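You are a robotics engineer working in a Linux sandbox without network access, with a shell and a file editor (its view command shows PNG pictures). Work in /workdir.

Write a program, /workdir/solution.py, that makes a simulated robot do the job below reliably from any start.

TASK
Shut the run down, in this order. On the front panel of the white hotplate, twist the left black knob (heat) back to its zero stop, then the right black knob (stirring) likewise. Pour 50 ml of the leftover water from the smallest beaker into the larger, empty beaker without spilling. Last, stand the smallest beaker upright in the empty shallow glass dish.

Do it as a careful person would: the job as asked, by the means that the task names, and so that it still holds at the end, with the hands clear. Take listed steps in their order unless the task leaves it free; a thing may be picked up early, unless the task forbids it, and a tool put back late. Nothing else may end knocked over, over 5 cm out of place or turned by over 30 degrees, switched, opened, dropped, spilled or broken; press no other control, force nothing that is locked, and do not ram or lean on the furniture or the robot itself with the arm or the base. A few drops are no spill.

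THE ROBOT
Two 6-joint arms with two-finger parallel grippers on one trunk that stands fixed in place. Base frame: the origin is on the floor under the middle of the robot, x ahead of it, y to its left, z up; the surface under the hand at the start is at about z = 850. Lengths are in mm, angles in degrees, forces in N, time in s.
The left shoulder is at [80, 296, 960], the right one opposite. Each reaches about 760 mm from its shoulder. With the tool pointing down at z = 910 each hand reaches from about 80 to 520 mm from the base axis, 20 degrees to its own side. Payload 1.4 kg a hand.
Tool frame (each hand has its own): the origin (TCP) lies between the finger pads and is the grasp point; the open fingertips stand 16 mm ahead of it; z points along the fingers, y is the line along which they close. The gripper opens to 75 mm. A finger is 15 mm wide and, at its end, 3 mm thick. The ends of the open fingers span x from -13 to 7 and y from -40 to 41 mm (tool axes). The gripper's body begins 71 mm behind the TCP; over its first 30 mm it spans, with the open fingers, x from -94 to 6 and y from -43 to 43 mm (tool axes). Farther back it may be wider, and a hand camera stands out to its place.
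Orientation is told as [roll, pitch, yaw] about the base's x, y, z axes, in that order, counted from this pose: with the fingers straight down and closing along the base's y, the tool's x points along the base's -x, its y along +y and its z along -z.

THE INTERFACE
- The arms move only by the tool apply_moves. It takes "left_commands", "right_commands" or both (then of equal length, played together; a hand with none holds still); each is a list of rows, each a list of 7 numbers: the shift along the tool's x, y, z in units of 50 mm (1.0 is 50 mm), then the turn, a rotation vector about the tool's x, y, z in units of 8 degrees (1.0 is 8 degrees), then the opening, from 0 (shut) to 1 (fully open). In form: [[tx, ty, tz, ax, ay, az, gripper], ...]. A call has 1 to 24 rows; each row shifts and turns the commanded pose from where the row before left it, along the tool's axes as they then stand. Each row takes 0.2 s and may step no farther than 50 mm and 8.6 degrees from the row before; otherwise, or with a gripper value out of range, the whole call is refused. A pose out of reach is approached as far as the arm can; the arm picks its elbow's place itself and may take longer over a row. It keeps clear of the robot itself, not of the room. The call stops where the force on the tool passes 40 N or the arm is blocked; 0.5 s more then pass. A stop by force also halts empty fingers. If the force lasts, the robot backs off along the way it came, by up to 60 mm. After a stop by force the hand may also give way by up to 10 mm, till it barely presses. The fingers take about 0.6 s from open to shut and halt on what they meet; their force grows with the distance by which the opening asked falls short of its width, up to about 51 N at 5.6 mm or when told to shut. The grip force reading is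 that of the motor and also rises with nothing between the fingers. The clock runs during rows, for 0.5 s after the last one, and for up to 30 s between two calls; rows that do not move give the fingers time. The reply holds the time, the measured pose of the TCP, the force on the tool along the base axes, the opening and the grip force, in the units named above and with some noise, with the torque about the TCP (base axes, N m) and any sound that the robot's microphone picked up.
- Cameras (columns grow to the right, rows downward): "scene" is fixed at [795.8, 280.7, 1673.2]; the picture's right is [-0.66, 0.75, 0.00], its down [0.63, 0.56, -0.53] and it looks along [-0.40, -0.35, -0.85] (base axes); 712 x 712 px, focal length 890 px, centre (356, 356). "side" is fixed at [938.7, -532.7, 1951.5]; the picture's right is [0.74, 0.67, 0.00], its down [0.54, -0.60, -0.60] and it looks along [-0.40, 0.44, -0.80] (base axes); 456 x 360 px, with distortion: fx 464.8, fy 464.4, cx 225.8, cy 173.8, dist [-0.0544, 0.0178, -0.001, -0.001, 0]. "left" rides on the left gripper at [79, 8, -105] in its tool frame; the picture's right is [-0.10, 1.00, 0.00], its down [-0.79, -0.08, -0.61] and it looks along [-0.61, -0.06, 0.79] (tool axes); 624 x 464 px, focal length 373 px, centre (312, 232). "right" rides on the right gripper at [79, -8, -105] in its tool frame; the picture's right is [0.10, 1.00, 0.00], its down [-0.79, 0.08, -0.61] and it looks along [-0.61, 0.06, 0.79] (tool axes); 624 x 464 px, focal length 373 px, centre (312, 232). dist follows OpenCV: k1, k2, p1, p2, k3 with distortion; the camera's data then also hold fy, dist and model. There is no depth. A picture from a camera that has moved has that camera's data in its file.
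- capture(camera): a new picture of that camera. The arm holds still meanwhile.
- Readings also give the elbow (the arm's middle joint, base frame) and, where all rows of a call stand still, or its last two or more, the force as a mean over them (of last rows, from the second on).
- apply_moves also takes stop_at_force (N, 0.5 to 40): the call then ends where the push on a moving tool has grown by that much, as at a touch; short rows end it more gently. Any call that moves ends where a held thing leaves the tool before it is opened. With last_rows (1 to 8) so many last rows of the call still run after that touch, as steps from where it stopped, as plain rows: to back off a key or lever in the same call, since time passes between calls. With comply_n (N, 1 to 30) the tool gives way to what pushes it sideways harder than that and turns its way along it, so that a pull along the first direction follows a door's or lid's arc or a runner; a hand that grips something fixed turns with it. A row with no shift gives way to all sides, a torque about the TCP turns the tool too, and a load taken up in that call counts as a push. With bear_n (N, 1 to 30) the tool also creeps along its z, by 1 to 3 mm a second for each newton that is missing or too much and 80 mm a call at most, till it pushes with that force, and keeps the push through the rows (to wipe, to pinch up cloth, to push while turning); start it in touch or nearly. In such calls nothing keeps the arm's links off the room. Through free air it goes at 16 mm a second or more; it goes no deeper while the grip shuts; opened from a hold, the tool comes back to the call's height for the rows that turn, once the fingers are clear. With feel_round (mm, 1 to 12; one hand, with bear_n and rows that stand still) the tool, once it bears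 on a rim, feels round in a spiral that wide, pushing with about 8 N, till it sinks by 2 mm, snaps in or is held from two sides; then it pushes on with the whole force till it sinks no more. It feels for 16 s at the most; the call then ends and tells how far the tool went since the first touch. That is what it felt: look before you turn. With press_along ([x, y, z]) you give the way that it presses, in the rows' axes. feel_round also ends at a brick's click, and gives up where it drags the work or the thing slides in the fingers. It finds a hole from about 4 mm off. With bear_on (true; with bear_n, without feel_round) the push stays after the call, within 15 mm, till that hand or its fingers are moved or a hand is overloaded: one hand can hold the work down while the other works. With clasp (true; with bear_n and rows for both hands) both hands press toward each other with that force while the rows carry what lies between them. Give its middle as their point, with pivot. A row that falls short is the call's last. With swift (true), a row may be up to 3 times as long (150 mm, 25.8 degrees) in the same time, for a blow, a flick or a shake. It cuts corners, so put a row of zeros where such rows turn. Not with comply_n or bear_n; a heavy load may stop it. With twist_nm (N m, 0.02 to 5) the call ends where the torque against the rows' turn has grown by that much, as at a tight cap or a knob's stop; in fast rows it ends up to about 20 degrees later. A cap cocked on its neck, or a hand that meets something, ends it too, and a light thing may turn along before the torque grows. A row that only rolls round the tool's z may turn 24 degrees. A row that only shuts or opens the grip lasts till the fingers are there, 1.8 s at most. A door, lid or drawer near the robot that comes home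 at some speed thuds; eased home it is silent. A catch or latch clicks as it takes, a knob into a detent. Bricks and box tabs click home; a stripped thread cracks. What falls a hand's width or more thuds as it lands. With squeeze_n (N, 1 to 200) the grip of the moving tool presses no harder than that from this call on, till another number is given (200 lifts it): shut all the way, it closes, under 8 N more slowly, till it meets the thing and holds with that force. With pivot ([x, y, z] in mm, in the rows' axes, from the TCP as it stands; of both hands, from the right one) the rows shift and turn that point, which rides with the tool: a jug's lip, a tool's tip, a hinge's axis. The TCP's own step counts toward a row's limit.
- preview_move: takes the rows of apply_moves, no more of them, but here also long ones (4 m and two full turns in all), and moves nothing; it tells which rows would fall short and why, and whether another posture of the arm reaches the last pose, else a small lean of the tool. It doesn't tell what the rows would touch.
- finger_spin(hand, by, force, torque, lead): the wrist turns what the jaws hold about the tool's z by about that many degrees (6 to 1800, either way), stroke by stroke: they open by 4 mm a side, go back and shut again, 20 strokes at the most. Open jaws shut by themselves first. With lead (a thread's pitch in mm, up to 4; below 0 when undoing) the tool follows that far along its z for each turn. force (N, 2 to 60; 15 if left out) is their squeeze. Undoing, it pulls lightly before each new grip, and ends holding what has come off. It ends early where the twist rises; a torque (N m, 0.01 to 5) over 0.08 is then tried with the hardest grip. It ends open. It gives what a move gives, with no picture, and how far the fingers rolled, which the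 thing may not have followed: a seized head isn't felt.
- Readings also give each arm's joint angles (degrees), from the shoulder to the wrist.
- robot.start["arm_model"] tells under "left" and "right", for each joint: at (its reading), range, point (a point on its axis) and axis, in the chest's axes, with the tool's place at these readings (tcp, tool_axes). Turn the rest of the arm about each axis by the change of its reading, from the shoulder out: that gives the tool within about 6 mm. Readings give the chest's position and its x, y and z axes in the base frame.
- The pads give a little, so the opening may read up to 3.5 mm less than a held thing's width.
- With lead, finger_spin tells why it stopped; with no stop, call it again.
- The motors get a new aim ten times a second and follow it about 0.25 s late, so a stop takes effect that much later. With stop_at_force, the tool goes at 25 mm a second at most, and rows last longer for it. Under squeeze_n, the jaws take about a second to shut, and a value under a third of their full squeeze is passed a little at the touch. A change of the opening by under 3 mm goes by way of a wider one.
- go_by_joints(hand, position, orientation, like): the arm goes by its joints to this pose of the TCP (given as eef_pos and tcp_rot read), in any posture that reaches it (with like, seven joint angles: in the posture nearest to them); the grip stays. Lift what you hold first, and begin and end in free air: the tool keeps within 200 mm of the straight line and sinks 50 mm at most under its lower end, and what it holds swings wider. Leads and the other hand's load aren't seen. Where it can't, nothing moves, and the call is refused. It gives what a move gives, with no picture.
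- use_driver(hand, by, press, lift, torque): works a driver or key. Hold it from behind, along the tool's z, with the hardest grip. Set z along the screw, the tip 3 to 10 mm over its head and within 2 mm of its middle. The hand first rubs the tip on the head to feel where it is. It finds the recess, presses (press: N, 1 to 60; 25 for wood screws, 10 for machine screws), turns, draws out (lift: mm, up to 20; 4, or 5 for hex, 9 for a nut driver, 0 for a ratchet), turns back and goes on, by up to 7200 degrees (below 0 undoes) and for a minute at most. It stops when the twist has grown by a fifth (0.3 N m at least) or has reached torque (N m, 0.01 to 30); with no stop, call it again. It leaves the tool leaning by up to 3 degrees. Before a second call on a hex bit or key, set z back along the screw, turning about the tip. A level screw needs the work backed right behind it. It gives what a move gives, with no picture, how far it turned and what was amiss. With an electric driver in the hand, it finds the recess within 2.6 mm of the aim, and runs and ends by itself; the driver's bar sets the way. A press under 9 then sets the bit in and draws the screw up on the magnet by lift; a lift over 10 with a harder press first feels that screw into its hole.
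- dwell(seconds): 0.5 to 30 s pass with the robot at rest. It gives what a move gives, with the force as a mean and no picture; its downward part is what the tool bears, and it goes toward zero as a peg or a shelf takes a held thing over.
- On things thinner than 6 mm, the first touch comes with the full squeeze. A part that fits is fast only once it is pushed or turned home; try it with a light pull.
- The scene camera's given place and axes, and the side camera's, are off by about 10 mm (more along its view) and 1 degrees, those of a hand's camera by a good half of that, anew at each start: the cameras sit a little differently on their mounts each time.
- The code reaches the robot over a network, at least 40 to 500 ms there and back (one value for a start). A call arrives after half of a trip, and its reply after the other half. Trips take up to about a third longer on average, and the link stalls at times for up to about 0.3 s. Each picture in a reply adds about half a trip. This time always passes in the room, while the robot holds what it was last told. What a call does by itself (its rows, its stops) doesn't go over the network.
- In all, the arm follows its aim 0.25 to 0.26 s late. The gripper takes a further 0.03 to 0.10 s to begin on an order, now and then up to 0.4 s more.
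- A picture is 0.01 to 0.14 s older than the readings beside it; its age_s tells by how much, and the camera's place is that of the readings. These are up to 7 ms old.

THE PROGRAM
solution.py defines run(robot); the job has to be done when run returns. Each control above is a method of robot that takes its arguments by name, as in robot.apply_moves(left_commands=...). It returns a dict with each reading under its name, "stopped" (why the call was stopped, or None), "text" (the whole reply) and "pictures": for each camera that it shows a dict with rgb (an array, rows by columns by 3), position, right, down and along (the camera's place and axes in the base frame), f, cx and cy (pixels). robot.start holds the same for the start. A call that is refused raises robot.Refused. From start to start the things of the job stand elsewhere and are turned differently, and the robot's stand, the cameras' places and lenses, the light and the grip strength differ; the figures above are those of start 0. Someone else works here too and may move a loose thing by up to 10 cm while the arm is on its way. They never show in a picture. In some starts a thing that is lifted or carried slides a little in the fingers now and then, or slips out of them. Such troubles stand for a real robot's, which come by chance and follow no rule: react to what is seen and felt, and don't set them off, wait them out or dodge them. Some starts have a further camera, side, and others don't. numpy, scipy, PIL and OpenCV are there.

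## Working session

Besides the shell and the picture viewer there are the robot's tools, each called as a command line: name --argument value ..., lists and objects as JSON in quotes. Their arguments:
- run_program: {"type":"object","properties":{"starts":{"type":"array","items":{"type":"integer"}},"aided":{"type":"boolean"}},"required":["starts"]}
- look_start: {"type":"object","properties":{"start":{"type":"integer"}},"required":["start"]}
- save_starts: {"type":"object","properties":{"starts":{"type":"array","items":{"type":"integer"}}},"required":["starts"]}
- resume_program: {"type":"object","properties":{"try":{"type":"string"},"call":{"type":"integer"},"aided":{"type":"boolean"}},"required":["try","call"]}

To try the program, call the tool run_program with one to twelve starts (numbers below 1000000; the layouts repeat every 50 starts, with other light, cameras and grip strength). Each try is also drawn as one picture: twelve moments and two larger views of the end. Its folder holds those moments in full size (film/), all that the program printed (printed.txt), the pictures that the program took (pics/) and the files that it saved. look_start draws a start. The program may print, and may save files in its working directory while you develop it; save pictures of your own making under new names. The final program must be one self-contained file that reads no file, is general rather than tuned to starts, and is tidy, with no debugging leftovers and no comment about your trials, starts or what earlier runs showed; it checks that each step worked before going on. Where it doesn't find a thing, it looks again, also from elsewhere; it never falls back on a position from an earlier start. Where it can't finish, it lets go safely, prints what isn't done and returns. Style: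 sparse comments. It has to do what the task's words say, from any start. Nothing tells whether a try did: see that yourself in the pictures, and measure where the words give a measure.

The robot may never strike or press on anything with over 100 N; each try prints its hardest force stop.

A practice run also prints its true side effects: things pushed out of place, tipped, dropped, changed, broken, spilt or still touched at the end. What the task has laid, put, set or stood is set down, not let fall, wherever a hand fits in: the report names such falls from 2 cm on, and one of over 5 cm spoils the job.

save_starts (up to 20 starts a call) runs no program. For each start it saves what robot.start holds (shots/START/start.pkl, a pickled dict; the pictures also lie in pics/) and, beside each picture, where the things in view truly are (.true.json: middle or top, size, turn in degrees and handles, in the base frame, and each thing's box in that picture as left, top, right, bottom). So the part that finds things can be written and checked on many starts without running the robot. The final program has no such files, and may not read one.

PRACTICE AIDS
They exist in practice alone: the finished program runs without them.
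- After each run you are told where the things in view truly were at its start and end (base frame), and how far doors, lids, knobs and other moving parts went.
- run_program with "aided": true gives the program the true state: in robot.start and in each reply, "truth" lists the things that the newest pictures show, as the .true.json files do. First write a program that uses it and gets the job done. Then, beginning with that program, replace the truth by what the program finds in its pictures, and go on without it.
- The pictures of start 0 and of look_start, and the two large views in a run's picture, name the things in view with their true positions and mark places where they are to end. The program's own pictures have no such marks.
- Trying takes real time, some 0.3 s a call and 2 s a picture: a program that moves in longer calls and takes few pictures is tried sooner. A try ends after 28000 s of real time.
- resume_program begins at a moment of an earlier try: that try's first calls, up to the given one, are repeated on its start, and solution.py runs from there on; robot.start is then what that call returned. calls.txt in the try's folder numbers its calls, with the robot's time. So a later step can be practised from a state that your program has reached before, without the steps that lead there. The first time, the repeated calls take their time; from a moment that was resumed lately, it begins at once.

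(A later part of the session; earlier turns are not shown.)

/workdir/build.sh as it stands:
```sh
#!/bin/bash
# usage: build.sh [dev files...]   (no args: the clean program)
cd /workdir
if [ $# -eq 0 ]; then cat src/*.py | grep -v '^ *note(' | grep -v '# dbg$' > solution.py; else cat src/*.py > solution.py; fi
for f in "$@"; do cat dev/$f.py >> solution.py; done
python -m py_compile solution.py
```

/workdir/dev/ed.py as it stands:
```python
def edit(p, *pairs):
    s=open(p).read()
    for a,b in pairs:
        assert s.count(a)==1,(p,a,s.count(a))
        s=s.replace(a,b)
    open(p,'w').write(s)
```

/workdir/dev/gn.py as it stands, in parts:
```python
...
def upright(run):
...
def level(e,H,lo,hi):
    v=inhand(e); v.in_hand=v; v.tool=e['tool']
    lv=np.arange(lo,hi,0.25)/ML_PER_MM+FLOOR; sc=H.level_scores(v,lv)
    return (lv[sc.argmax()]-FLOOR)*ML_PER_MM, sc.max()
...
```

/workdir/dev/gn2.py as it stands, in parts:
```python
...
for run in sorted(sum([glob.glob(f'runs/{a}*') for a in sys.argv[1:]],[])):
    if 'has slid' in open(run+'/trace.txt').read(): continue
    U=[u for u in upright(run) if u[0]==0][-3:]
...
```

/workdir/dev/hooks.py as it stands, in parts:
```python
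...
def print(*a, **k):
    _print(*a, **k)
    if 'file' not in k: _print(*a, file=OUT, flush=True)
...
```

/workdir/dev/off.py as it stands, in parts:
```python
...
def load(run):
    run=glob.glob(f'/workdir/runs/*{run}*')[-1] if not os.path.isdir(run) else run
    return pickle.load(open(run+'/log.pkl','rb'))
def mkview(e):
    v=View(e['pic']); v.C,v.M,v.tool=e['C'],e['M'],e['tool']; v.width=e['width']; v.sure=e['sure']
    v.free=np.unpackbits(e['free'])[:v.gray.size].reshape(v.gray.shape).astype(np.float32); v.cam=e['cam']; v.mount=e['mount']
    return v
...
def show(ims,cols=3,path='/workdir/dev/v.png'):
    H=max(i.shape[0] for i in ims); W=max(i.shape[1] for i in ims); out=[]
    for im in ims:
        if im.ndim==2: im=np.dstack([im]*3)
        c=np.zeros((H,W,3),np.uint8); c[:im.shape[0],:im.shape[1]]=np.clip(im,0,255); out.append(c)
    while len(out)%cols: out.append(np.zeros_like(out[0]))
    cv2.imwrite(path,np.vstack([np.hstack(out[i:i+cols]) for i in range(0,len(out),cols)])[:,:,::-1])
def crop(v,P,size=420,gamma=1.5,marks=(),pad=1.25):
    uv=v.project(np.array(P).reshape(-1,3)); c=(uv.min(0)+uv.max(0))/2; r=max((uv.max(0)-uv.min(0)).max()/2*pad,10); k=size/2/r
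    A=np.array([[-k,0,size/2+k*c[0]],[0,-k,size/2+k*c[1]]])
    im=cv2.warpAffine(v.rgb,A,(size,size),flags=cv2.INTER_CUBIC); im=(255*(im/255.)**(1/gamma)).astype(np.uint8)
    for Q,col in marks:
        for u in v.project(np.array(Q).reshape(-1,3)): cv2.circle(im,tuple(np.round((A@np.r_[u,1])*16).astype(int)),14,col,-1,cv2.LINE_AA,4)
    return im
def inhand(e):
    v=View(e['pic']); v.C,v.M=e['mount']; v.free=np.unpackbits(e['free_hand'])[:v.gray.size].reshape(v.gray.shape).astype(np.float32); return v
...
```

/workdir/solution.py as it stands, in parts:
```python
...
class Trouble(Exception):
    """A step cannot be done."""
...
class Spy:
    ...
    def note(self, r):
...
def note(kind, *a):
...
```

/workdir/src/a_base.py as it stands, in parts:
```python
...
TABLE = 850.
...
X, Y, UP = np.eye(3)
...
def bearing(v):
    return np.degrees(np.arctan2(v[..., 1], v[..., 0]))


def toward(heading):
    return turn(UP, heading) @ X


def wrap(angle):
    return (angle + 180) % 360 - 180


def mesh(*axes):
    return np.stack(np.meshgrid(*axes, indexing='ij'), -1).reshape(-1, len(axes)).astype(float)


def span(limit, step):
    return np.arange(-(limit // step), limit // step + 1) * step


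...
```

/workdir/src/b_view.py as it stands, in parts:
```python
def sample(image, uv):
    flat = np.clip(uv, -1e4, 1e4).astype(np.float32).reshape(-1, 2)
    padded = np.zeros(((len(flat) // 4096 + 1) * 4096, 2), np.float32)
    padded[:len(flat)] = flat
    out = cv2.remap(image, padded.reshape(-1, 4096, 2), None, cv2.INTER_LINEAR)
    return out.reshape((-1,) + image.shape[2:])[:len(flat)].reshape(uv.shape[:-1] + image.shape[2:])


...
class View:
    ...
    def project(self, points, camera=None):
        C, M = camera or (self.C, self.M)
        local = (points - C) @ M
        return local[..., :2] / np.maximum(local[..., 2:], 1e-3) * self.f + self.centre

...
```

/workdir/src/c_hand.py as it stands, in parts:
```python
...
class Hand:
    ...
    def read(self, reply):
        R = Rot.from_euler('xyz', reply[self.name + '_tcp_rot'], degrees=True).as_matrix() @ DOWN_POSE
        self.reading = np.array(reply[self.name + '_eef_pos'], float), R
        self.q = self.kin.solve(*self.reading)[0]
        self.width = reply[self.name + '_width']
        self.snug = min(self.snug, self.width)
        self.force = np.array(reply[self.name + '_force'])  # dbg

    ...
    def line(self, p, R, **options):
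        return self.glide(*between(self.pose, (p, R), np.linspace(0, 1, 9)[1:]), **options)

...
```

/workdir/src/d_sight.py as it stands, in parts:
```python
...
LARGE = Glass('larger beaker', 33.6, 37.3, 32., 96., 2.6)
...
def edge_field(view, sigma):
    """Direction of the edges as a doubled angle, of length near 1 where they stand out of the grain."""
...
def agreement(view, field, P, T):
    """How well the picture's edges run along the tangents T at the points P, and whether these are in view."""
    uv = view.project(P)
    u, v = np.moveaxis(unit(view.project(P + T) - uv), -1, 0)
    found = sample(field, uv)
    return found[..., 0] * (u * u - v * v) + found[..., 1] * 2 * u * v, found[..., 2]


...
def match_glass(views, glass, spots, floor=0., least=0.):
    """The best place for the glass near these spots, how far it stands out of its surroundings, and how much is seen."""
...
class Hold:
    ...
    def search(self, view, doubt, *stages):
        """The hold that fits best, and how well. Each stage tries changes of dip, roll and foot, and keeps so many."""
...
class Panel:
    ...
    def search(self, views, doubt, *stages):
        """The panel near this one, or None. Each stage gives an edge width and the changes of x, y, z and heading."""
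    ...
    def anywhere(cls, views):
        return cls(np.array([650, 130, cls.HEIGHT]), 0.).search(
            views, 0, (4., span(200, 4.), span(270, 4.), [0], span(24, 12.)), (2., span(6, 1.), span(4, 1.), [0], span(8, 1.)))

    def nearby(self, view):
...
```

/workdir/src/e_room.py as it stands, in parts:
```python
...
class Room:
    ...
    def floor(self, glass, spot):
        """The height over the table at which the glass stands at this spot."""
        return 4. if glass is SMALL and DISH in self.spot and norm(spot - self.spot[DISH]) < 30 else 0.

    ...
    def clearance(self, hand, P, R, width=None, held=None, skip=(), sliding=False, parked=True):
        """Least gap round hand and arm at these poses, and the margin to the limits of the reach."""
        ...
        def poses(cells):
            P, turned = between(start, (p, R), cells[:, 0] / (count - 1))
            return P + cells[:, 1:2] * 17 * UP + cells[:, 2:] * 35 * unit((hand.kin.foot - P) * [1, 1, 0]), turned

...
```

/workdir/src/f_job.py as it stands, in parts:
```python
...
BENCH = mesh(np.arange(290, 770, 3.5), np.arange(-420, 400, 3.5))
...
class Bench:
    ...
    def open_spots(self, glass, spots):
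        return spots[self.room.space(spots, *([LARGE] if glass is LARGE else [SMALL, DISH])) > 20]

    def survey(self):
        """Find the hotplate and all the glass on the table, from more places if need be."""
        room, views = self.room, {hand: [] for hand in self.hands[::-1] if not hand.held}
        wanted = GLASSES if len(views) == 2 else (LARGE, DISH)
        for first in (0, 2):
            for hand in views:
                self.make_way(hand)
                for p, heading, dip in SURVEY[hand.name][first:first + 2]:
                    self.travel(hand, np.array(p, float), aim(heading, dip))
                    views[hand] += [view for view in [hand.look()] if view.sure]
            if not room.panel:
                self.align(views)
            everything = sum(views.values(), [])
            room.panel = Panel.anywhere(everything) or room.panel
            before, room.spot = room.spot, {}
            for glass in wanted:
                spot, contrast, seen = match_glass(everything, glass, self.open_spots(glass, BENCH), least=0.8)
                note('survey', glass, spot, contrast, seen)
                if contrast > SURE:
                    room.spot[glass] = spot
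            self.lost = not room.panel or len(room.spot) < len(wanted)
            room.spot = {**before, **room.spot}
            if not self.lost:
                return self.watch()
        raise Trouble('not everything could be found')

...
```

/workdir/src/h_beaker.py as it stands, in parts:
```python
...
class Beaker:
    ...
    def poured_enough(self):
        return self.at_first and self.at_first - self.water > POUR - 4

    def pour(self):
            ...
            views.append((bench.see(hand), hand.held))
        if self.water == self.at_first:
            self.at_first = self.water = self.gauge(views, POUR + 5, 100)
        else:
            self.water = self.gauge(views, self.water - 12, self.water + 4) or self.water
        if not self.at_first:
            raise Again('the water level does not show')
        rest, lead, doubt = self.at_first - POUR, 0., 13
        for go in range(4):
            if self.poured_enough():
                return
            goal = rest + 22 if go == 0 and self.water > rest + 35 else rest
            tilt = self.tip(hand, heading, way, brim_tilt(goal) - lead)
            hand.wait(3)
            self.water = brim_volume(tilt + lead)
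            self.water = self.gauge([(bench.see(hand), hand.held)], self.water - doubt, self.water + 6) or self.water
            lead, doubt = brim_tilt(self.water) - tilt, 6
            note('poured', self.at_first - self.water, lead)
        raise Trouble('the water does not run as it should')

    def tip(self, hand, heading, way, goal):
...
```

View /workdir/runs/027_start254/film.png

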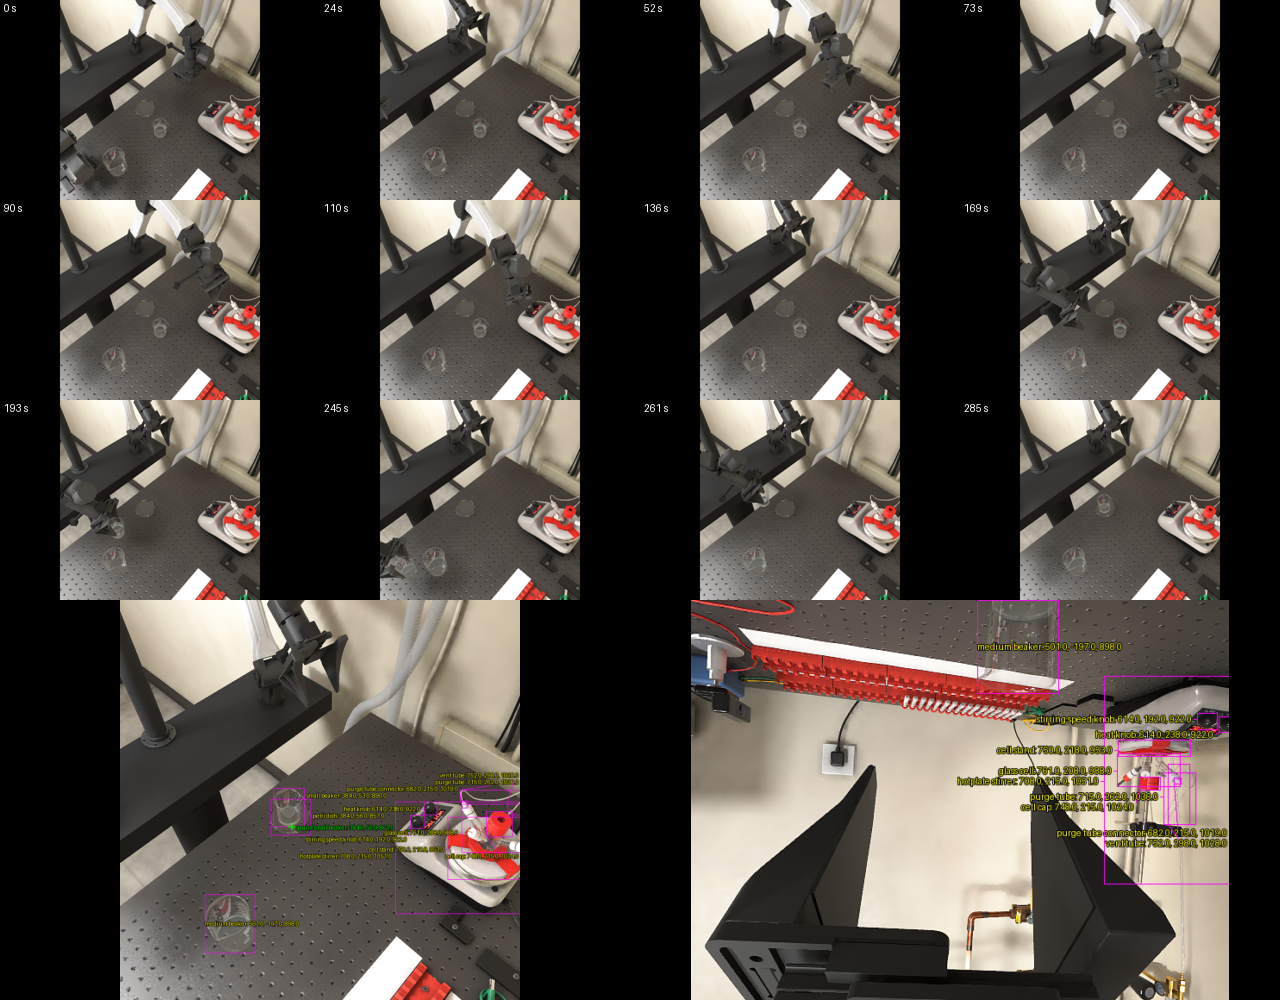

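```bash
cd /workdir && cat dev/ml.py | head -50; echo ------; cat dev/ml2.py | head -50; echo -----; cat dev/off.py | head -60; cat dev/gn.py | head -40
```

```text
import pickle,sys,numpy as np,cv2
run=sys.argv[1]; idx=[int(a) for a in sys.argv[2].split(',')] if len(sys.argv)>2 and sys.argv[2]!='all' else None
cols=int(sys.argv[3]) if len(sys.argv)>3 else 3
sc=float(sys.argv[4]) if len(sys.argv)>4 else 1
log=pickle.load(open(f'runs/{run}/log.pkl','rb'))['log']
if idx is None: idx=range(len(log))
W,H=int(624*sc),int(464*sc)
ims=[]
for i in idx:
    e=log[i]; im=e['pic']['rgb']
    if e['cam'] in('left','right'): im=im[::-1,::-1]
    k=min(W/im.shape[1],H/im.shape[0]); im=cv2.resize(im,None,fx=k,fy=k,interpolation=cv2.INTER_AREA if k<1 else cv2.INTER_CUBIC)
    c=np.zeros((H,W,3),np.uint8); c[:im.shape[0],:im.shape[1]]=im[:H,:W]
    cv2.putText(c,f"{i} {e['cam']} {e['tag']}",(5,18),0,0.55,(0,255,0),1)
    ims.append(c)
while len(ims)%cols: ims.append(np.zeros_like(ims[0]))
cv2.imwrite('dev/v.png',np.vstack([np.hstack(ims[i:i+cols]) for i in range(0,len(ims),cols)])[:,:,::-1])
------
import pickle,sys,numpy as np,cv2
cols=int(sys.argv[1]); sc=float(sys.argv[2]); W,H=int(624*sc),int(464*sc); ims=[]
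for spec in sys.argv[3:]:
    run,idx=spec.split(':'); log=pickle.load(open(f'runs/{run}/log.pkl','rb'))['log']
    for i in map(int,idx.split(',')):
        e=log[i]; im=e['pic']['rgb']
        if e['cam'] in('left','right'): im=im[::-1,::-1]
        k=min(W/im.shape[1],H/im.shape[0]); im=cv2.resize(im,None,fx=k,fy=k,interpolation=cv2.INTER_AREA if k<1 else cv2.INTER_CUBIC)
        im=(255*(im/255.)**(1/1.3)).astype(np.uint8)
        c=np.zeros((H,W,3),np.uint8); c[:im.shape[0],:im.shape[1]]=im[:H,:W]
        cv2.putText(c,f"{run} {i} {e['cam']}",(5,18),0,0.55,(0,255,0),1); ims.append(c)
while len(ims)%cols: ims.append(np.zeros_like(ims[0]))
cv2.imwrite('dev/v.png',np.vstack([np.hstack(ims[i:i+cols]) for i in range(0,len(ims),cols)])[:,:,::-1])
-----
import pickle,glob,sys,time,os
for f in sorted(glob.glob('/workdir/src/*.py')): exec(open(f).read())
np.set_printoptions(precision=1,suppress=True,linewidth=200)
def load(run):
    run=glob.glob(f'/workdir/runs/*{run}*')[-1] if not os.path.isdir(run) else run
    return pickle.load(open(run+'/log.pkl','rb'))
def mkview(e):
    v=View(e['pic']); v.C,v.M,v.tool=e['C'],e['M'],e['tool']; v.width=e['width']; v.sure=e['sure']
    v.free=np.unpackbits(e['free'])[:v.gray.size].reshape(v.gray.shape).astype(np.float32); v.cam=e['cam']; v.mount=e['mount']
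    return v
NAMES={'small':'small beaker','large':'medium beaker','dish':'petri dish'}
def show(ims,cols=3,path='/workdir/dev/v.png'):
    H=max(i.shape[0] for i in ims); W=max(i.shape[1] for i in ims); out=[]
    for im in ims:
        if im.ndim==2: im=np.dstack([im]*3)
        c=np.zeros((H,W,3),np.uint8); c[:im.shape[0],:im.shape[1]]=np.clip(im,0,255); out.append(c)
    while len(out)%cols: out.append(np.zeros_like(out[0]))
    cv2.imwrite(path,np.vstack([np.hstack(out[i:i+cols]) for i in range(0,len(out),cols)])[:,:,::-1])
def crop(v,P,size=420,gamma=1.5,marks=(),pad=1.25):
    uv=v.project(np.array(P).reshape(-1,3)); c=(uv.min(0)+uv.max(0))/2; r=max((uv.max(0)-uv.min(0)).max()/2*pad,10); k=size/2/r
    A=np.array([[-k,0,size/2+k*c[0]],[0,-k,size/2+k*c[1]]])
    im=cv2.warpAffine(v.rgb,A,(size,size),flags=cv2.INTER_CUBIC); im=(255*(im/255.)**(1/gamma)).astype(np.uint8)
    for Q,col in marks:
        for u in v.project(np.array(Q).reshape(-1,3)): cv2.circle(im,tuple(np.round((A@np.r_[u,1])*16).astype(int)),14,col,-1,cv2.LINE_AA,4)
    return im
def inhand(e):
    v=View(e['pic']); v.C,v.M=e['mount']; v.free=np.unpackbits(e['free_hand'])[:v.gray.size].reshape(v.gray.shape).astype(np.float32); return v
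def note(*a): pass
exec(open('dev/off.py').read())
def upright(run):
    L=pickle.load(open(run+'/log.pkl','rb'))['log']; out=[]; group=0; was=False
    for i,e in enumerate(L):
        if 'refit' not in e: continue
        H=Hold(e['refit'][0],e['refit'][1],e['refit'][2])
        tilt=np.degrees(np.arccos((e['tool'][1]@H.axes)[2,2]))
        if tilt>50: group+=1
        if tilt<6: out.append((group,i,e,H))
    return out
def level(e,H,lo,hi):
    v=inhand(e); v.in_hand=v; v.tool=e['tool']
    lv=np.arange(lo,hi,0.25)/ML_PER_MM+FLOOR; sc=H.level_scores(v,lv)
    return (lv[sc.argmax()]-FLOOR)*ML_PER_MM, sc.max()
if __name__=='__main__':
  for run in sorted(sum([glob.glob(f'runs/{a}*') for a in sys.argv[1:]],[])):
    U=upright(run); s=''; g0=-1
    for g,i,e,H in U:
        lo,hi=[(55,80),(28,46),(10,26),(8,24),(8,24)][g]
        ml,sc=level(e,H,lo,hi)
        if g!=g0: s+=' |'; g0=g
        s+=f' {ml:.1f}'
    print(run[5:].ljust(13),s)
```

```bash
cd /workdir && cat > dev/recv.py <<'E'
exec(open('dev/off.py').read())
import re
ims=[]
for run in sorted(sum([glob.glob(f'runs/{a}*') for a in sys.argv[1:]],[])):
    L=pickle.load(open(run+'/log.pkl','rb'))['log']; T=open(run+'/trace.txt').read()
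    if 'poured' not in T: continue
    head=T[:T.rfind('  poured ')]
    first=int(re.findall(r'\[(\d+)\] c',head)[-1]); said=float(re.findall(r'  poured (\S+)',T)[-1])
    spot=np.array(re.findall(r'track larger beaker \[(.*?)\].*TARGET',head)[-1].split(),float)
    lv=np.arange(6,30,0.2); out=[]
    for i in range(first,len(L)):
        e=L[i]
        if 'tool' not in e: continue
        v=mkview(e); s,c,seen=match_glass([v],LARGE,spot+mesh(span(8,2.),span(8,2.)))
        if c<0.3 or seen<0.4: continue
        h=bearing(np.r_[s,0]-v.C); a=h+np.r_[span(70,5.),span(70,5.)+180]
        P=np.r_[s,TABLE]+toward(a)*32.4+lv[:,None,None]*UP
        f,k=agreement(v,edge_field(v,1.),P,toward(a+90)+0*P)
        sc=f.sum(1)/(k.sum(1)+3); j=sc.argmax()
        if k[j].mean()>0.3: out.append((i,round(lv[j],1),round(float(sc[j]),2),round(float(k[j].mean()),2)))
        if k[j].mean()>0.7 and len(ims)<6 and len(out)==1: ims.append(crop(v,np.r_[s,TABLE]+mesh([-38,38],[-38,38],[0,60]),marks=[(P[j][::3],(0,255,0))]))
    print(run[5:].ljust(13),'gauge %.1f'%said,'|',*['%d: %.1f mm = %.0f ml (%.2f, %.2f);'%(i,l,(l-2.6)*np.pi*32**2/1000,s,k) for i,l,s,k in out])
if ims: show(ims)
E
python dev/recv.py 027 026
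```

```text
026_start205  gauge 49.5 | 55: 16.2 mm = 44 ml (0.33, 0.68);
026_start234  gauge 49.7 | 48: 17.6 mm = 48 ml (0.67, 1.00); 51: 17.6 mm = 48 ml (0.81, 0.56); 56: 17.4 mm = 48 ml (0.80, 0.57);
027_start206  gauge 50.3 | 56: 16.4 mm = 44 ml (0.56, 1.00);
027_start238  gauge 50.6 | 49: 16.2 mm = 44 ml (0.64, 1.00);
027_start251  gauge 48.4 | 50: 9.4 mm = 22 ml (0.60, 0.50);
027_start252  gauge 49.6 | 71: 17.4 mm = 48 ml (0.59, 1.00);
027_start253  gauge 50.6 | 49: 15.6 mm = 42 ml (0.52, 0.61);
027_start254  gauge 52.3 | 48: 17.4 mm = 48 ml (0.67, 1.00);
027_start256  gauge 47.8 | 56: 16.4 mm = 44 ml (0.62, 1.00);
027_start257  gauge 51.2 | 48: 15.6 mm = 42 ml (0.53, 0.56);
027_start258  gauge 49.8 | 73: 12.8 mm = 33 ml (0.43, 0.71); 76: 16.2 mm = 44 ml (0.73, 0.75); 78: 15.6 mm = 42 ml (0.75, 1.00); 81: 16.8 mm = 46 ml (0.66, 1.00); 85: 16.0 mm = 43 ml (0.86, 0.79); 86: 16.4 mm = 44 ml (0.67, 0.76);
027_start259  gauge 49.1 | 62: 9.4 mm = 22 ml (0.73, 0.59); 75: 17.4 mm = 48 ml (0.58, 1.00); 76: 15.0 mm = 40 ml (0.53, 1.00);
027_start260  gauge 49.5 | 48: 25.6 mm = 74 ml (0.03, 0.50);
027_start70   gauge 49.4 | 62: 17.6 mm = 48 ml (0.57, 0.50);
```

View /workdir/dev/v.png

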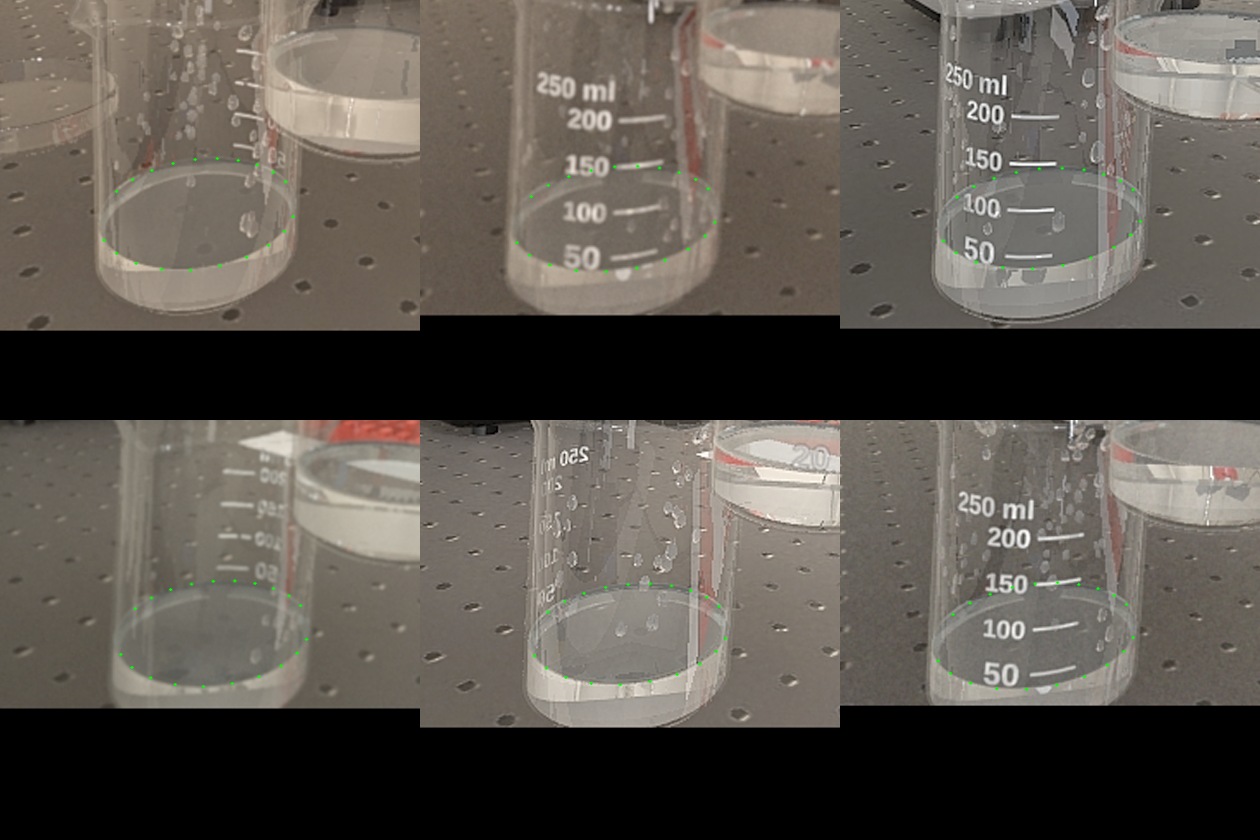

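```bash
cd /workdir && cat > dev/unw.py <<'E'
exec(open('dev/off.py').read())
import re
def unwrap(v,foot,axes,r,H,k=6,half=85):
    local=(v.C-foot)@axes; h=bearing(local)
    a=h+np.degrees(np.arange(-np.radians(half)*r,np.radians(half)*r,1/k)/r); z=np.arange(H,-4,-1/k)
    P=toward(a)[None]*r+z[:,None,None]*UP
    im=sample(v.rgb,v.project(foot+P@axes.T)); im=(255*(im/255.)**(1/1.3)).astype(np.uint8).copy()
    for zz in range(0,int(H),5):
        y=int(round((H-zz)*k)); cv2.line(im,(0,y),(18 if zz%10==0 else 9,y),(0,255,0),1); cv2.line(im,(im.shape[1]-12,y),(im.shape[1],y),(0,255,0),1)
        if zz%10==0: cv2.putText(im,str(zz),(20,y+4),0,0.4,(0,255,0),1)
    return im
if __name__=='__main__':
    ims=[]
    for run,i in (('027_start206',56),('027_start238',49),('027_start256',56)):
        L=load(run)['log']; T=open(glob.glob(f'runs/{run}')[0]+'/trace.txt').read(); head=T[:T.rfind('  poured ')]
        spot=np.array(re.findall(r'track larger beaker \[(.*?)\].*TARGET',head)[-1].split(),float)
        v=mkview(L[i]); s,c,seen=match_glass([v],LARGE,spot+mesh(span(8,2.),span(8,2.)))
        ims.append(unwrap(v,np.r_[s,TABLE],np.eye(3),34,100,k=6,half=65))
    show(ims,3)
E
python dev/unw.py
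```

```text
(no output)
```

View /workdir/dev/v.png

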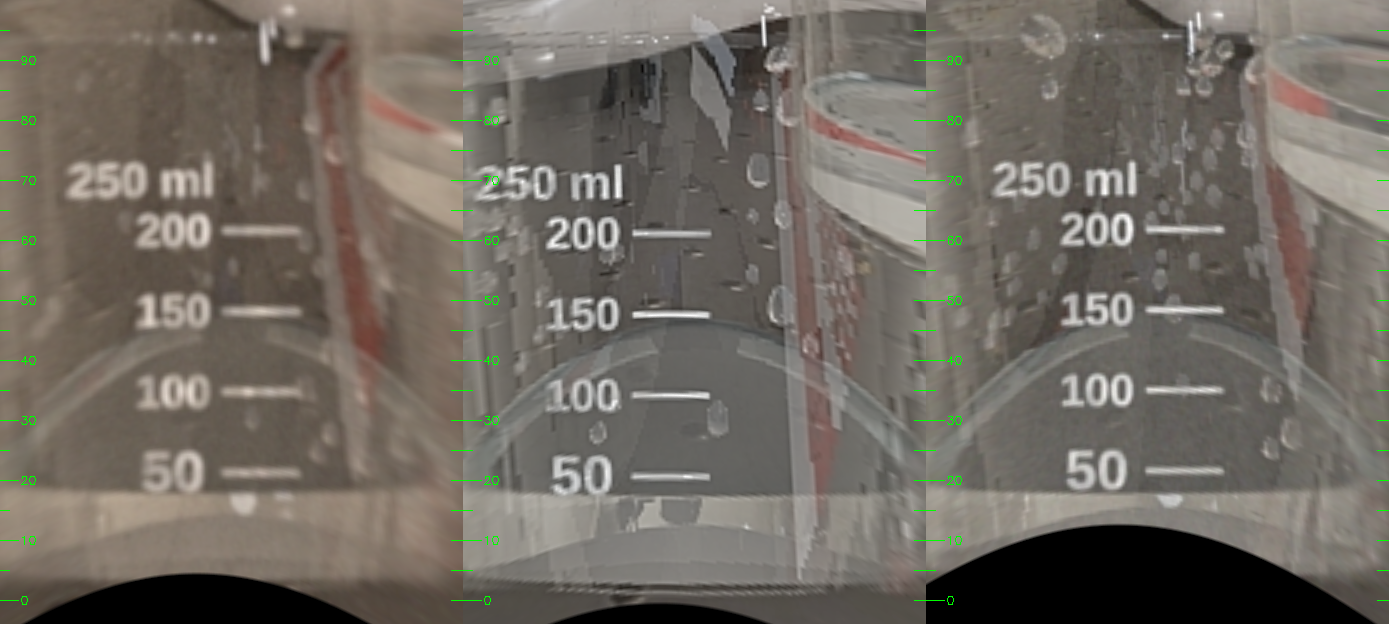

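```bash
cd /workdir && cat > dev/unw2.py <<'E'
exec(open('dev/unw.py').read().split("if __name__")[0])
exec(open('dev/gn.py').read().split("if __name__")[0])
ims=[]
for run in sys.argv[1:]:
    U=upright('runs/'+run)
    for g in (0,2):
        _,i,e,H=[u for u in U if u[0]==g][-1 if g==0 else 0]
        v=inhand(e); print(run,i,'cam in beaker frame',(v.C-H.foot)@H.axes, level(e,H,*[(55,80),0,(10,26)][g]))
        ims.append(unwrap(v,H.foot,H.axes,25,75,k=8,half=75))
show(ims,2)
E
python dev/unw2.py 027_start238 027_start254
```

```text
027_start238 43 cam in beaker frame [-148.7  -10.7   47.3] (np.float64(67.0), np.float64(0.7914406229261506))
027_start238 49 cam in beaker frame [-147.7   -9.2   47. ] (np.float64(16.5), np.float64(0.7104285512858204))
027_start254 42 cam in beaker frame [-150.2   -7.4   48.3] (np.float64(68.5), np.float64(0.7979814713797959))
027_start254 48 cam in beaker frame [-150.7   -7.4   48. ] (np.float64(16.0), np.float64(0.7403607056981616))
```

View /workdir/dev/v.png

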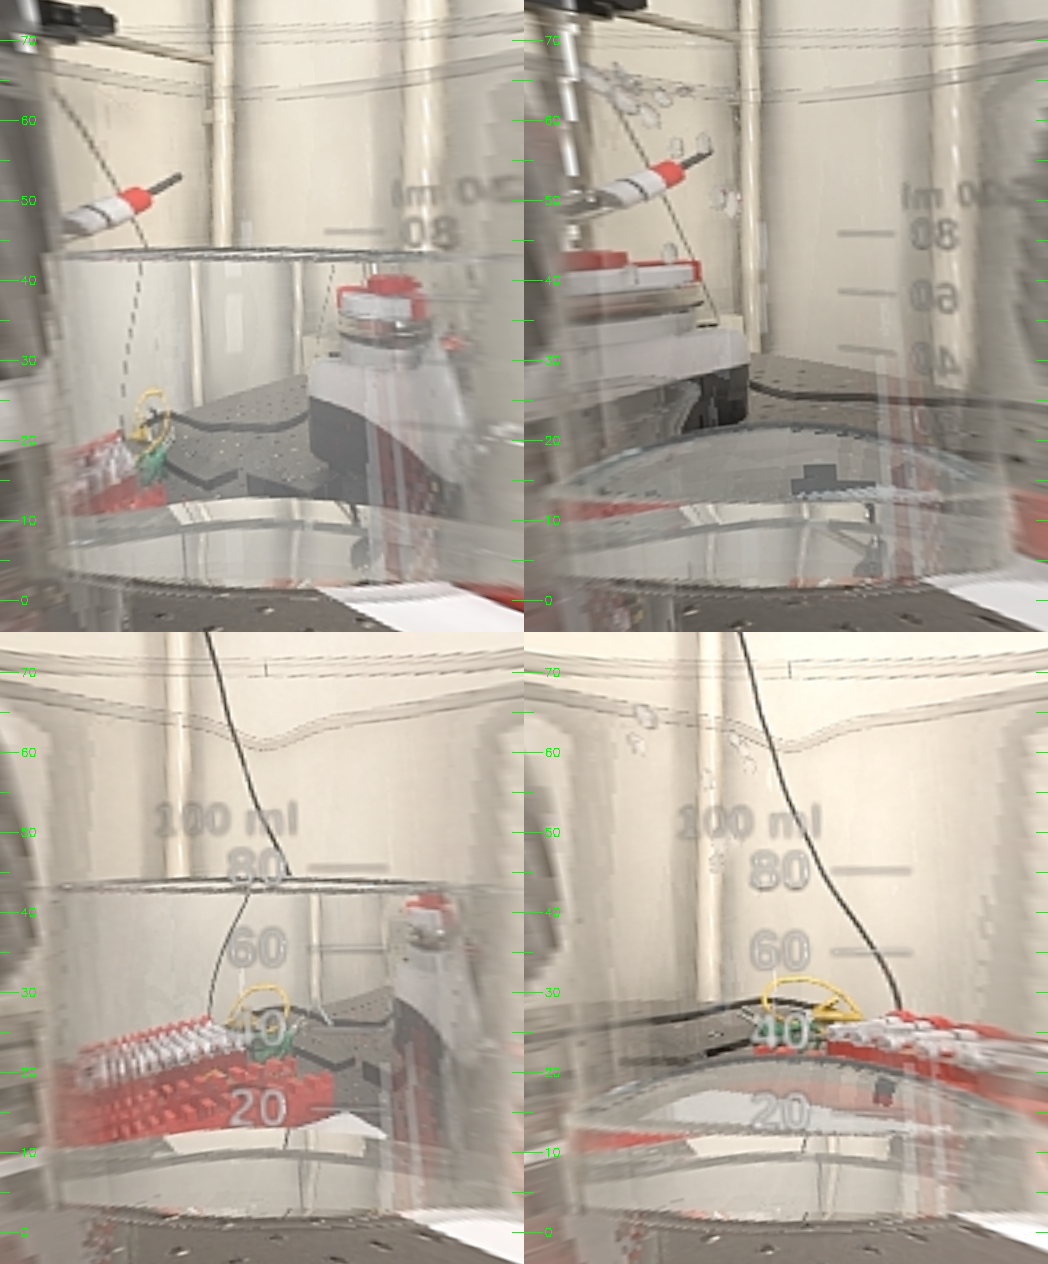

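```bash
cd /workdir && python - <<'E'
exec(open('dev/ed.py').read())
edit('src/h_beaker.py',
("""        for go in range(4):
            if self.poured_enough():
                return
""","""        for go in range(4):
            if self.poured_enough():
                break
"""),
("""        raise Trouble('the water does not run as it should')
""","""        if not self.poured_enough():
            raise Trouble('the water does not run as it should')
"""))
E
./build.sh && wc solution.py && python -m pyflakes solution.py 2>&1 | head; grep -nE "note\(|dbg|open\(|truth|pickle" solution.py; awk 'length>125{print FILENAME": "FNR": "length}' solution.py; grep -n "#" solution.py
python - <<'E'
import ast,re,collections
s=open('/workdir/solution.py').read(); t=ast.parse(s)
names=collections.Counter(re.findall(r'[A-Za-z_]\w*',s))
for n in ast.walk(t):
    if isinstance(n,(ast.FunctionDef,ast.ClassDef)) and names[n.name]<2: print('unused def',n.name)
    if isinstance(n,ast.FunctionDef):
        st={x.id for x in ast.walk(n) if isinstance(x,ast.Name) and isinstance(x.ctx,ast.Store)}|{a.arg for a in n.args.args}
        ld={x.id for x in ast.walk(n) if isinstance(x,ast.Name) and isinstance(x.ctx,ast.Load)}
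        if st-ld-{'_','self'}: print('unused local',n.name,st-ld-{'_','self'})
st={x.attr for x in ast.walk(t) if isinstance(x,ast.Attribute) and isinstance(x.ctx,ast.Store)}
ld={x.attr for x in ast.walk(t) if isinstance(x,ast.Attribute) and isinstance(x.ctx,ast.Load)}
print('attrs never read',st-ld)
print('globals once',[x.id for b in t.body if isinstance(b,ast.Assign) for x in ast.walk(b) if isinstance(x,ast.Name) and isinstance(x.ctx,ast.Store) and names[x.id]<2])
E
```

```text
 1351  8183 64975 solution.py
python3.13: No module named pyflakes
solution.py: 672: 133
solution.py: 713: 127
solution.py: 814: 129
solution.py: 834: 130
solution.py: 835: 134
solution.py: 984: 126
281:# Slices of a finger: tool z, least tool x, thickness. The greatest x is 6 throughout.
288:JOINT_SAG = np.array([0, 1.3, 1.0, 5.5, 5.5, 5.5])    # degrees per N m
312:        self.error = np.zeros(9)    # six joint offsets and a shift of the base
448:            self.loosen(7)    # a sharp fit outweighs the readings
591:BORE, FLOOR, BRIM = 23., 2., 66.    # the small beaker's inner radius, the height of its floor, and its depth
592:HANG = 75.    # how far its foot is under the TCP when it has slid to the fingertips
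667:KNOB_ZERO = 140.    # the pointer's angle at the stop, anticlockwise from straight up
766:            gaps.append(solid(40 - ahead, abs(left) - 80))    # the cell and its tubes
767:            gaps.append(solid(95 - ahead, up + 5))    # the racks
768:            gaps.append(solid(200 - left, -330 - ahead))    # the hoses by the wall
837:SURE = 0.3    # least contrast of a glass that is taken as found
1083:CARRY = 40.    # height of the beaker's foot when it is carried
1084:HOLDS = (Hold(41), 0), (Hold(36), 1), (Hold(47), 3), (Hold(32, (6, 0, -47)), 6), (Hold(55), 8)    # with their drawbacks
1085:WAYS = 45, -45, 55, -55, 63, -63, 70, -70    # where on the rim the water may leave, from straight ahead
1086:STATIONS = (80, 60), (55, 0), (0, 0)    # back and up from the grasp
unused def wrap
unused local survey {'seen'}
attrs never read set()
globals once []
```

```bash
cd /workdir && awk 'length>120{print FILENAME":"FNR": "$0}' src/*.py | grep -v 'note('; grep -n "wrap(" dev/hooks.py src/*.py
```

```text
src/b_view.py:55:         i, j = np.nonzero(seen & (spot == cv2.dilate(spot, np.ones((15, 15)))) & (closed - smooth > 0.1) & (spot > 0.03))
src/d_sight.py:77:     """The best place for the glass near these spots, how far it stands out of its surroundings, and how much is seen."""
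src/d_sight.py:176:     long, short = mesh([low, high], np.linspace(2 - half, half - 2, 12), [0]), mesh(np.arange(low + 2, high, 3.), [-half, half], [0])
src/d_sight.py:218:             views, 0, (4., span(200, 4.), span(270, 4.), [0], span(24, 12.)), (2., span(6, 1.), span(4, 1.), [0], span(8, 1.)))
src/e_room.py:87:         toll = 1 + 40 * np.maximum(1 - gap / 25, 0) ** 2 + 10 * np.maximum(1 - margin / 6, 0) ** 2 + 100 * np.maximum(6 - gap, 0)
src/f_job.py:3: SURVEY = {'left': [((340, 80, 1060), -12, 62), ((330, 210, 1060), -3, 62), ((430, 150, 1030), -5, 70), ((400, 0, 1040), -32, 66)],
src/f_job.py:4:           'right': [((330, -270, 1060), 8, 62), ((350, -100, 1060), 15, 62), ((440, -220, 1030), 10, 70), ((400, -20, 1040), 32, 66)]}
src/f_job.py:158:             found, contrast, seen = match_glass([view], glass, spot + mesh(span(6, 2.), span(6, 2.)), room.floor(glass, spot))
src/g_knob.py:21:                 gap, margin = np.min([self.room.clearance(hand, *self.poses(self.room.panel, knob, lean, rolls, out), 40,
src/a_base.py:68:def wrap(angle):
```

```bash
cd /workdir && python - <<'E'
exec(open('dev/ed.py').read())
edit('src/a_base.py',("""def wrap(angle):
    return (angle + 180) % 360 - 180


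""",""))
edit('src/b_view.py',("""        i, j = np.nonzero(seen & (spot == cv2.dilate(spot, np.ones((15, 15)))) & (closed - smooth > 0.1) & (spot > 0.03))
""","""        peak = spot == cv2.dilate(spot, np.ones((15, 15)))
        i, j = np.nonzero(seen & peak & (closed - smooth > 0.1) & (spot > 0.03))
"""))
edit('src/d_sight.py',
('''"""The best place for the glass near these spots, how far it stands out of its surroundings, and how much is seen."""''',
 '''"""The best place for the glass near these spots, its contrast to the surroundings, and how much is seen."""'''),
("""    long, short = mesh([low, high], np.linspace(2 - half, half - 2, 12), [0]), mesh(np.arange(low + 2, high, 3.), [-half, half], [0])
""","""    long = mesh([low, high], np.linspace(2 - half, half - 2, 12), [0])
    short = mesh(np.arange(low + 2, high, 3.), [-half, half], [0])
"""),
("""        return cls(np.array([650, 130, cls.HEIGHT]), 0.).search(
            views, 0, (4., span(200, 4.), span(270, 4.), [0], span(24, 12.)), (2., span(6, 1.), span(4, 1.), [0], span(8, 1.)))
""","""        coarse = 4., span(200, 4.), span(270, 4.), [0], span(24, 12.)
        fine = 2., span(6, 1.), span(4, 1.), [0], span(8, 1.)
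        return cls(np.array([650, 130, cls.HEIGHT]), 0.).search(views, 0, coarse, fine)
"""))
edit('src/e_room.py',("""        toll = 1 + 40 * np.maximum(1 - gap / 25, 0) ** 2 + 10 * np.maximum(1 - margin / 6, 0) ** 2 + 100 * np.maximum(6 - gap, 0)
""","""        toll = 1 + 40 * np.maximum(1 - gap / 25, 0) ** 2 + 100 * np.maximum(6 - gap, 0)
        toll += 10 * np.maximum(1 - margin / 6, 0) ** 2
"""))
edit('src/f_job.py',
("""SURVEY = {'left': [((340, 80, 1060), -12, 62), ((330, 210, 1060), -3, 62), ((430, 150, 1030), -5, 70), ((400, 0, 1040), -32, 66)],
          'right': [((330, -270, 1060), 8, 62), ((350, -100, 1060), 15, 62), ((440, -220, 1030), 10, 70), ((400, -20, 1040), 32, 66)]}
""","""SURVEY = {'left': [((340, 80, 1060), -12, 62), ((330, 210, 1060), -3, 62),
                   ((430, 150, 1030), -5, 70), ((400, 0, 1040), -32, 66)],
          'right': [((330, -270, 1060), 8, 62), ((350, -100, 1060), 15, 62),
                    ((440, -220, 1030), 10, 70), ((400, -20, 1040), 32, 66)]}
"""),
("""                spot, contrast, seen = match_glass(everything, glass, self.open_spots(glass, BENCH), least=0.8)
                note('survey', glass, spot, contrast, seen)
""","""                spot, contrast, _ = match_glass(everything, glass, self.open_spots(glass, BENCH), least=0.8)
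                note('survey', glass, spot, contrast, _)
"""),
("""            found, contrast, seen = match_glass([view], glass, spot + mesh(span(6, 2.), span(6, 2.)), room.floor(glass, spot))
""","""            close = spot + mesh(span(6, 2.), span(6, 2.))
            found, contrast, seen = match_glass([view], glass, close, room.floor(glass, spot))
"""))
edit('src/g_knob.py',
("""                gap, margin = np.min([self.room.clearance(hand, *self.poses(self.room.panel, knob, lean, rolls, out), 40,
                                                          skip=[Panel]) for out in (0, 30)], 0)
""","""                ends = [self.poses(self.room.panel, knob, lean, rolls, out) for out in (0, 30)]
                gap, margin = np.min([self.room.clearance(hand, *poses, 40, skip=[Panel]) for poses in ends], 0)
"""))
E
./build.sh && awk 'length>120{print FILENAME":"FNR": "$0}' solution.py; sed -n 1,12p solution.py; grep -n -B1 -A2 "^$" solution.py | head -0; python - <<'E'
s=open('/workdir/solution.py').read()
print(s.count('\n\n\n\n'), s.endswith('\n'))
import re
L=s.split('\n')
for i,l in enumerate(L):
    if re.match(r'(def|class) ',l) and (L[i-1] or L[i-2]): print('spacing',i+1,l)
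E
```

```text
"""Turn both hotplate knobs to zero, pour 50 ml into the larger beaker, stand the small beaker in the dish.

Units are mm and degrees. The joint readings are a few degrees off, so each hand finds its true pose from the
hole lattice of the table top, and everything is planned in the frame of that lattice.
"""
import copy

import cv2
import numpy as np
from scipy.optimize import least_squares
from scipy.sparse import coo_matrix
from scipy.sparse.csgraph import dijkstra
0 True
```

run_program --starts '[261]'

```text
start 261: the program ran to its end; ended at 261 s after 171 calls; force stops 0; side effects: none; picture: runs/028_start261/film.png
truly, at the start (base frame, mm): heat knob middle [664.0, 138.0, 922.0], turned to 90.0 degrees (shut 0.0, open 280.0); stirring speed knob middle [664.0, 92.0, 922.0], turned to 90.0 degrees (shut 0.0, open 280.0); small beaker middle [527.0, 32.0, 886.0], turned 8.0 degrees; medium beaker middle [536.0, -228.0, 898.0], turned 105.0 degrees; petri dish middle [477.0, -80.0, 857.0], turned -85.0 degrees; red crocodile clip middle [621.0, -521.0, 855.0], turned 0.0 degrees; purge tube connector middle [732.0, 115.0, 1019.0], turned -90.0 degrees; hotplate stirrer middle [758.0, 115.0, 1051.0], turned -90.0 degrees; paper strip middle [798.0, -368.0, 850.0], its own corners [[768.0, -96.0, 850.0], [769.0, -640.0, 850.0], [827.0, -640.0, 850.0], [826.0, -96.0, 850.0]], 100% lying open; purge tube middle [765.0, 162.0, 1036.0]; cell stand middle [800.0, 118.0, 953.0], turned -90.0 degrees; glass cell middle [811.0, 108.0, 988.0], turned -90.0 degrees; vent tube middle [802.0, 198.0, 1028.0]; cell cap middle [798.0, 115.0, 1024.0], turned -90.0 degrees
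truly, at the end (base frame, mm): heat knob middle [664.0, 138.0, 922.0], turned to 0.0 degrees (shut 0.0, open 280.0); stirring speed knob middle [664.0, 92.0, 922.0], turned to -0.0 degrees (shut 0.0, open 280.0); small beaker middle [473.0, -82.0, 890.0], turned 40.0 degrees; medium beaker middle [536.0, -228.0, 898.0], turned 105.0 degrees; petri dish middle [477.0, -80.0, 857.0], turned -85.0 degrees; purge tube connector middle [732.0, 115.0, 1019.0], turned -90.0 degrees; red crocodile clip middle [621.0, -521.0, 855.0], turned 0.0 degrees; purge tube middle [765.0, 162.0, 1036.0]
truly, parts that move: heat knob turns from 0 (shut) to 280 (open) degrees: 90 at the start, -0 to 90 on the way, 0 at the end; stirring speed knob turns from 0 (shut) to 280 (open) degrees: 90 at the start, -0 to 90 on the way, -0 at the end; boss head clamp slides from -40 (shut) to 60 (open) mm: -20 at the start, -20 to -20 on the way, -20 at the end; clamp thumb screw turns from 0 (shut) to 180 (open) degrees: 0 at the start, 0 to 0 on the way, 0 at the end
Done, with about 50 ml poured.
```

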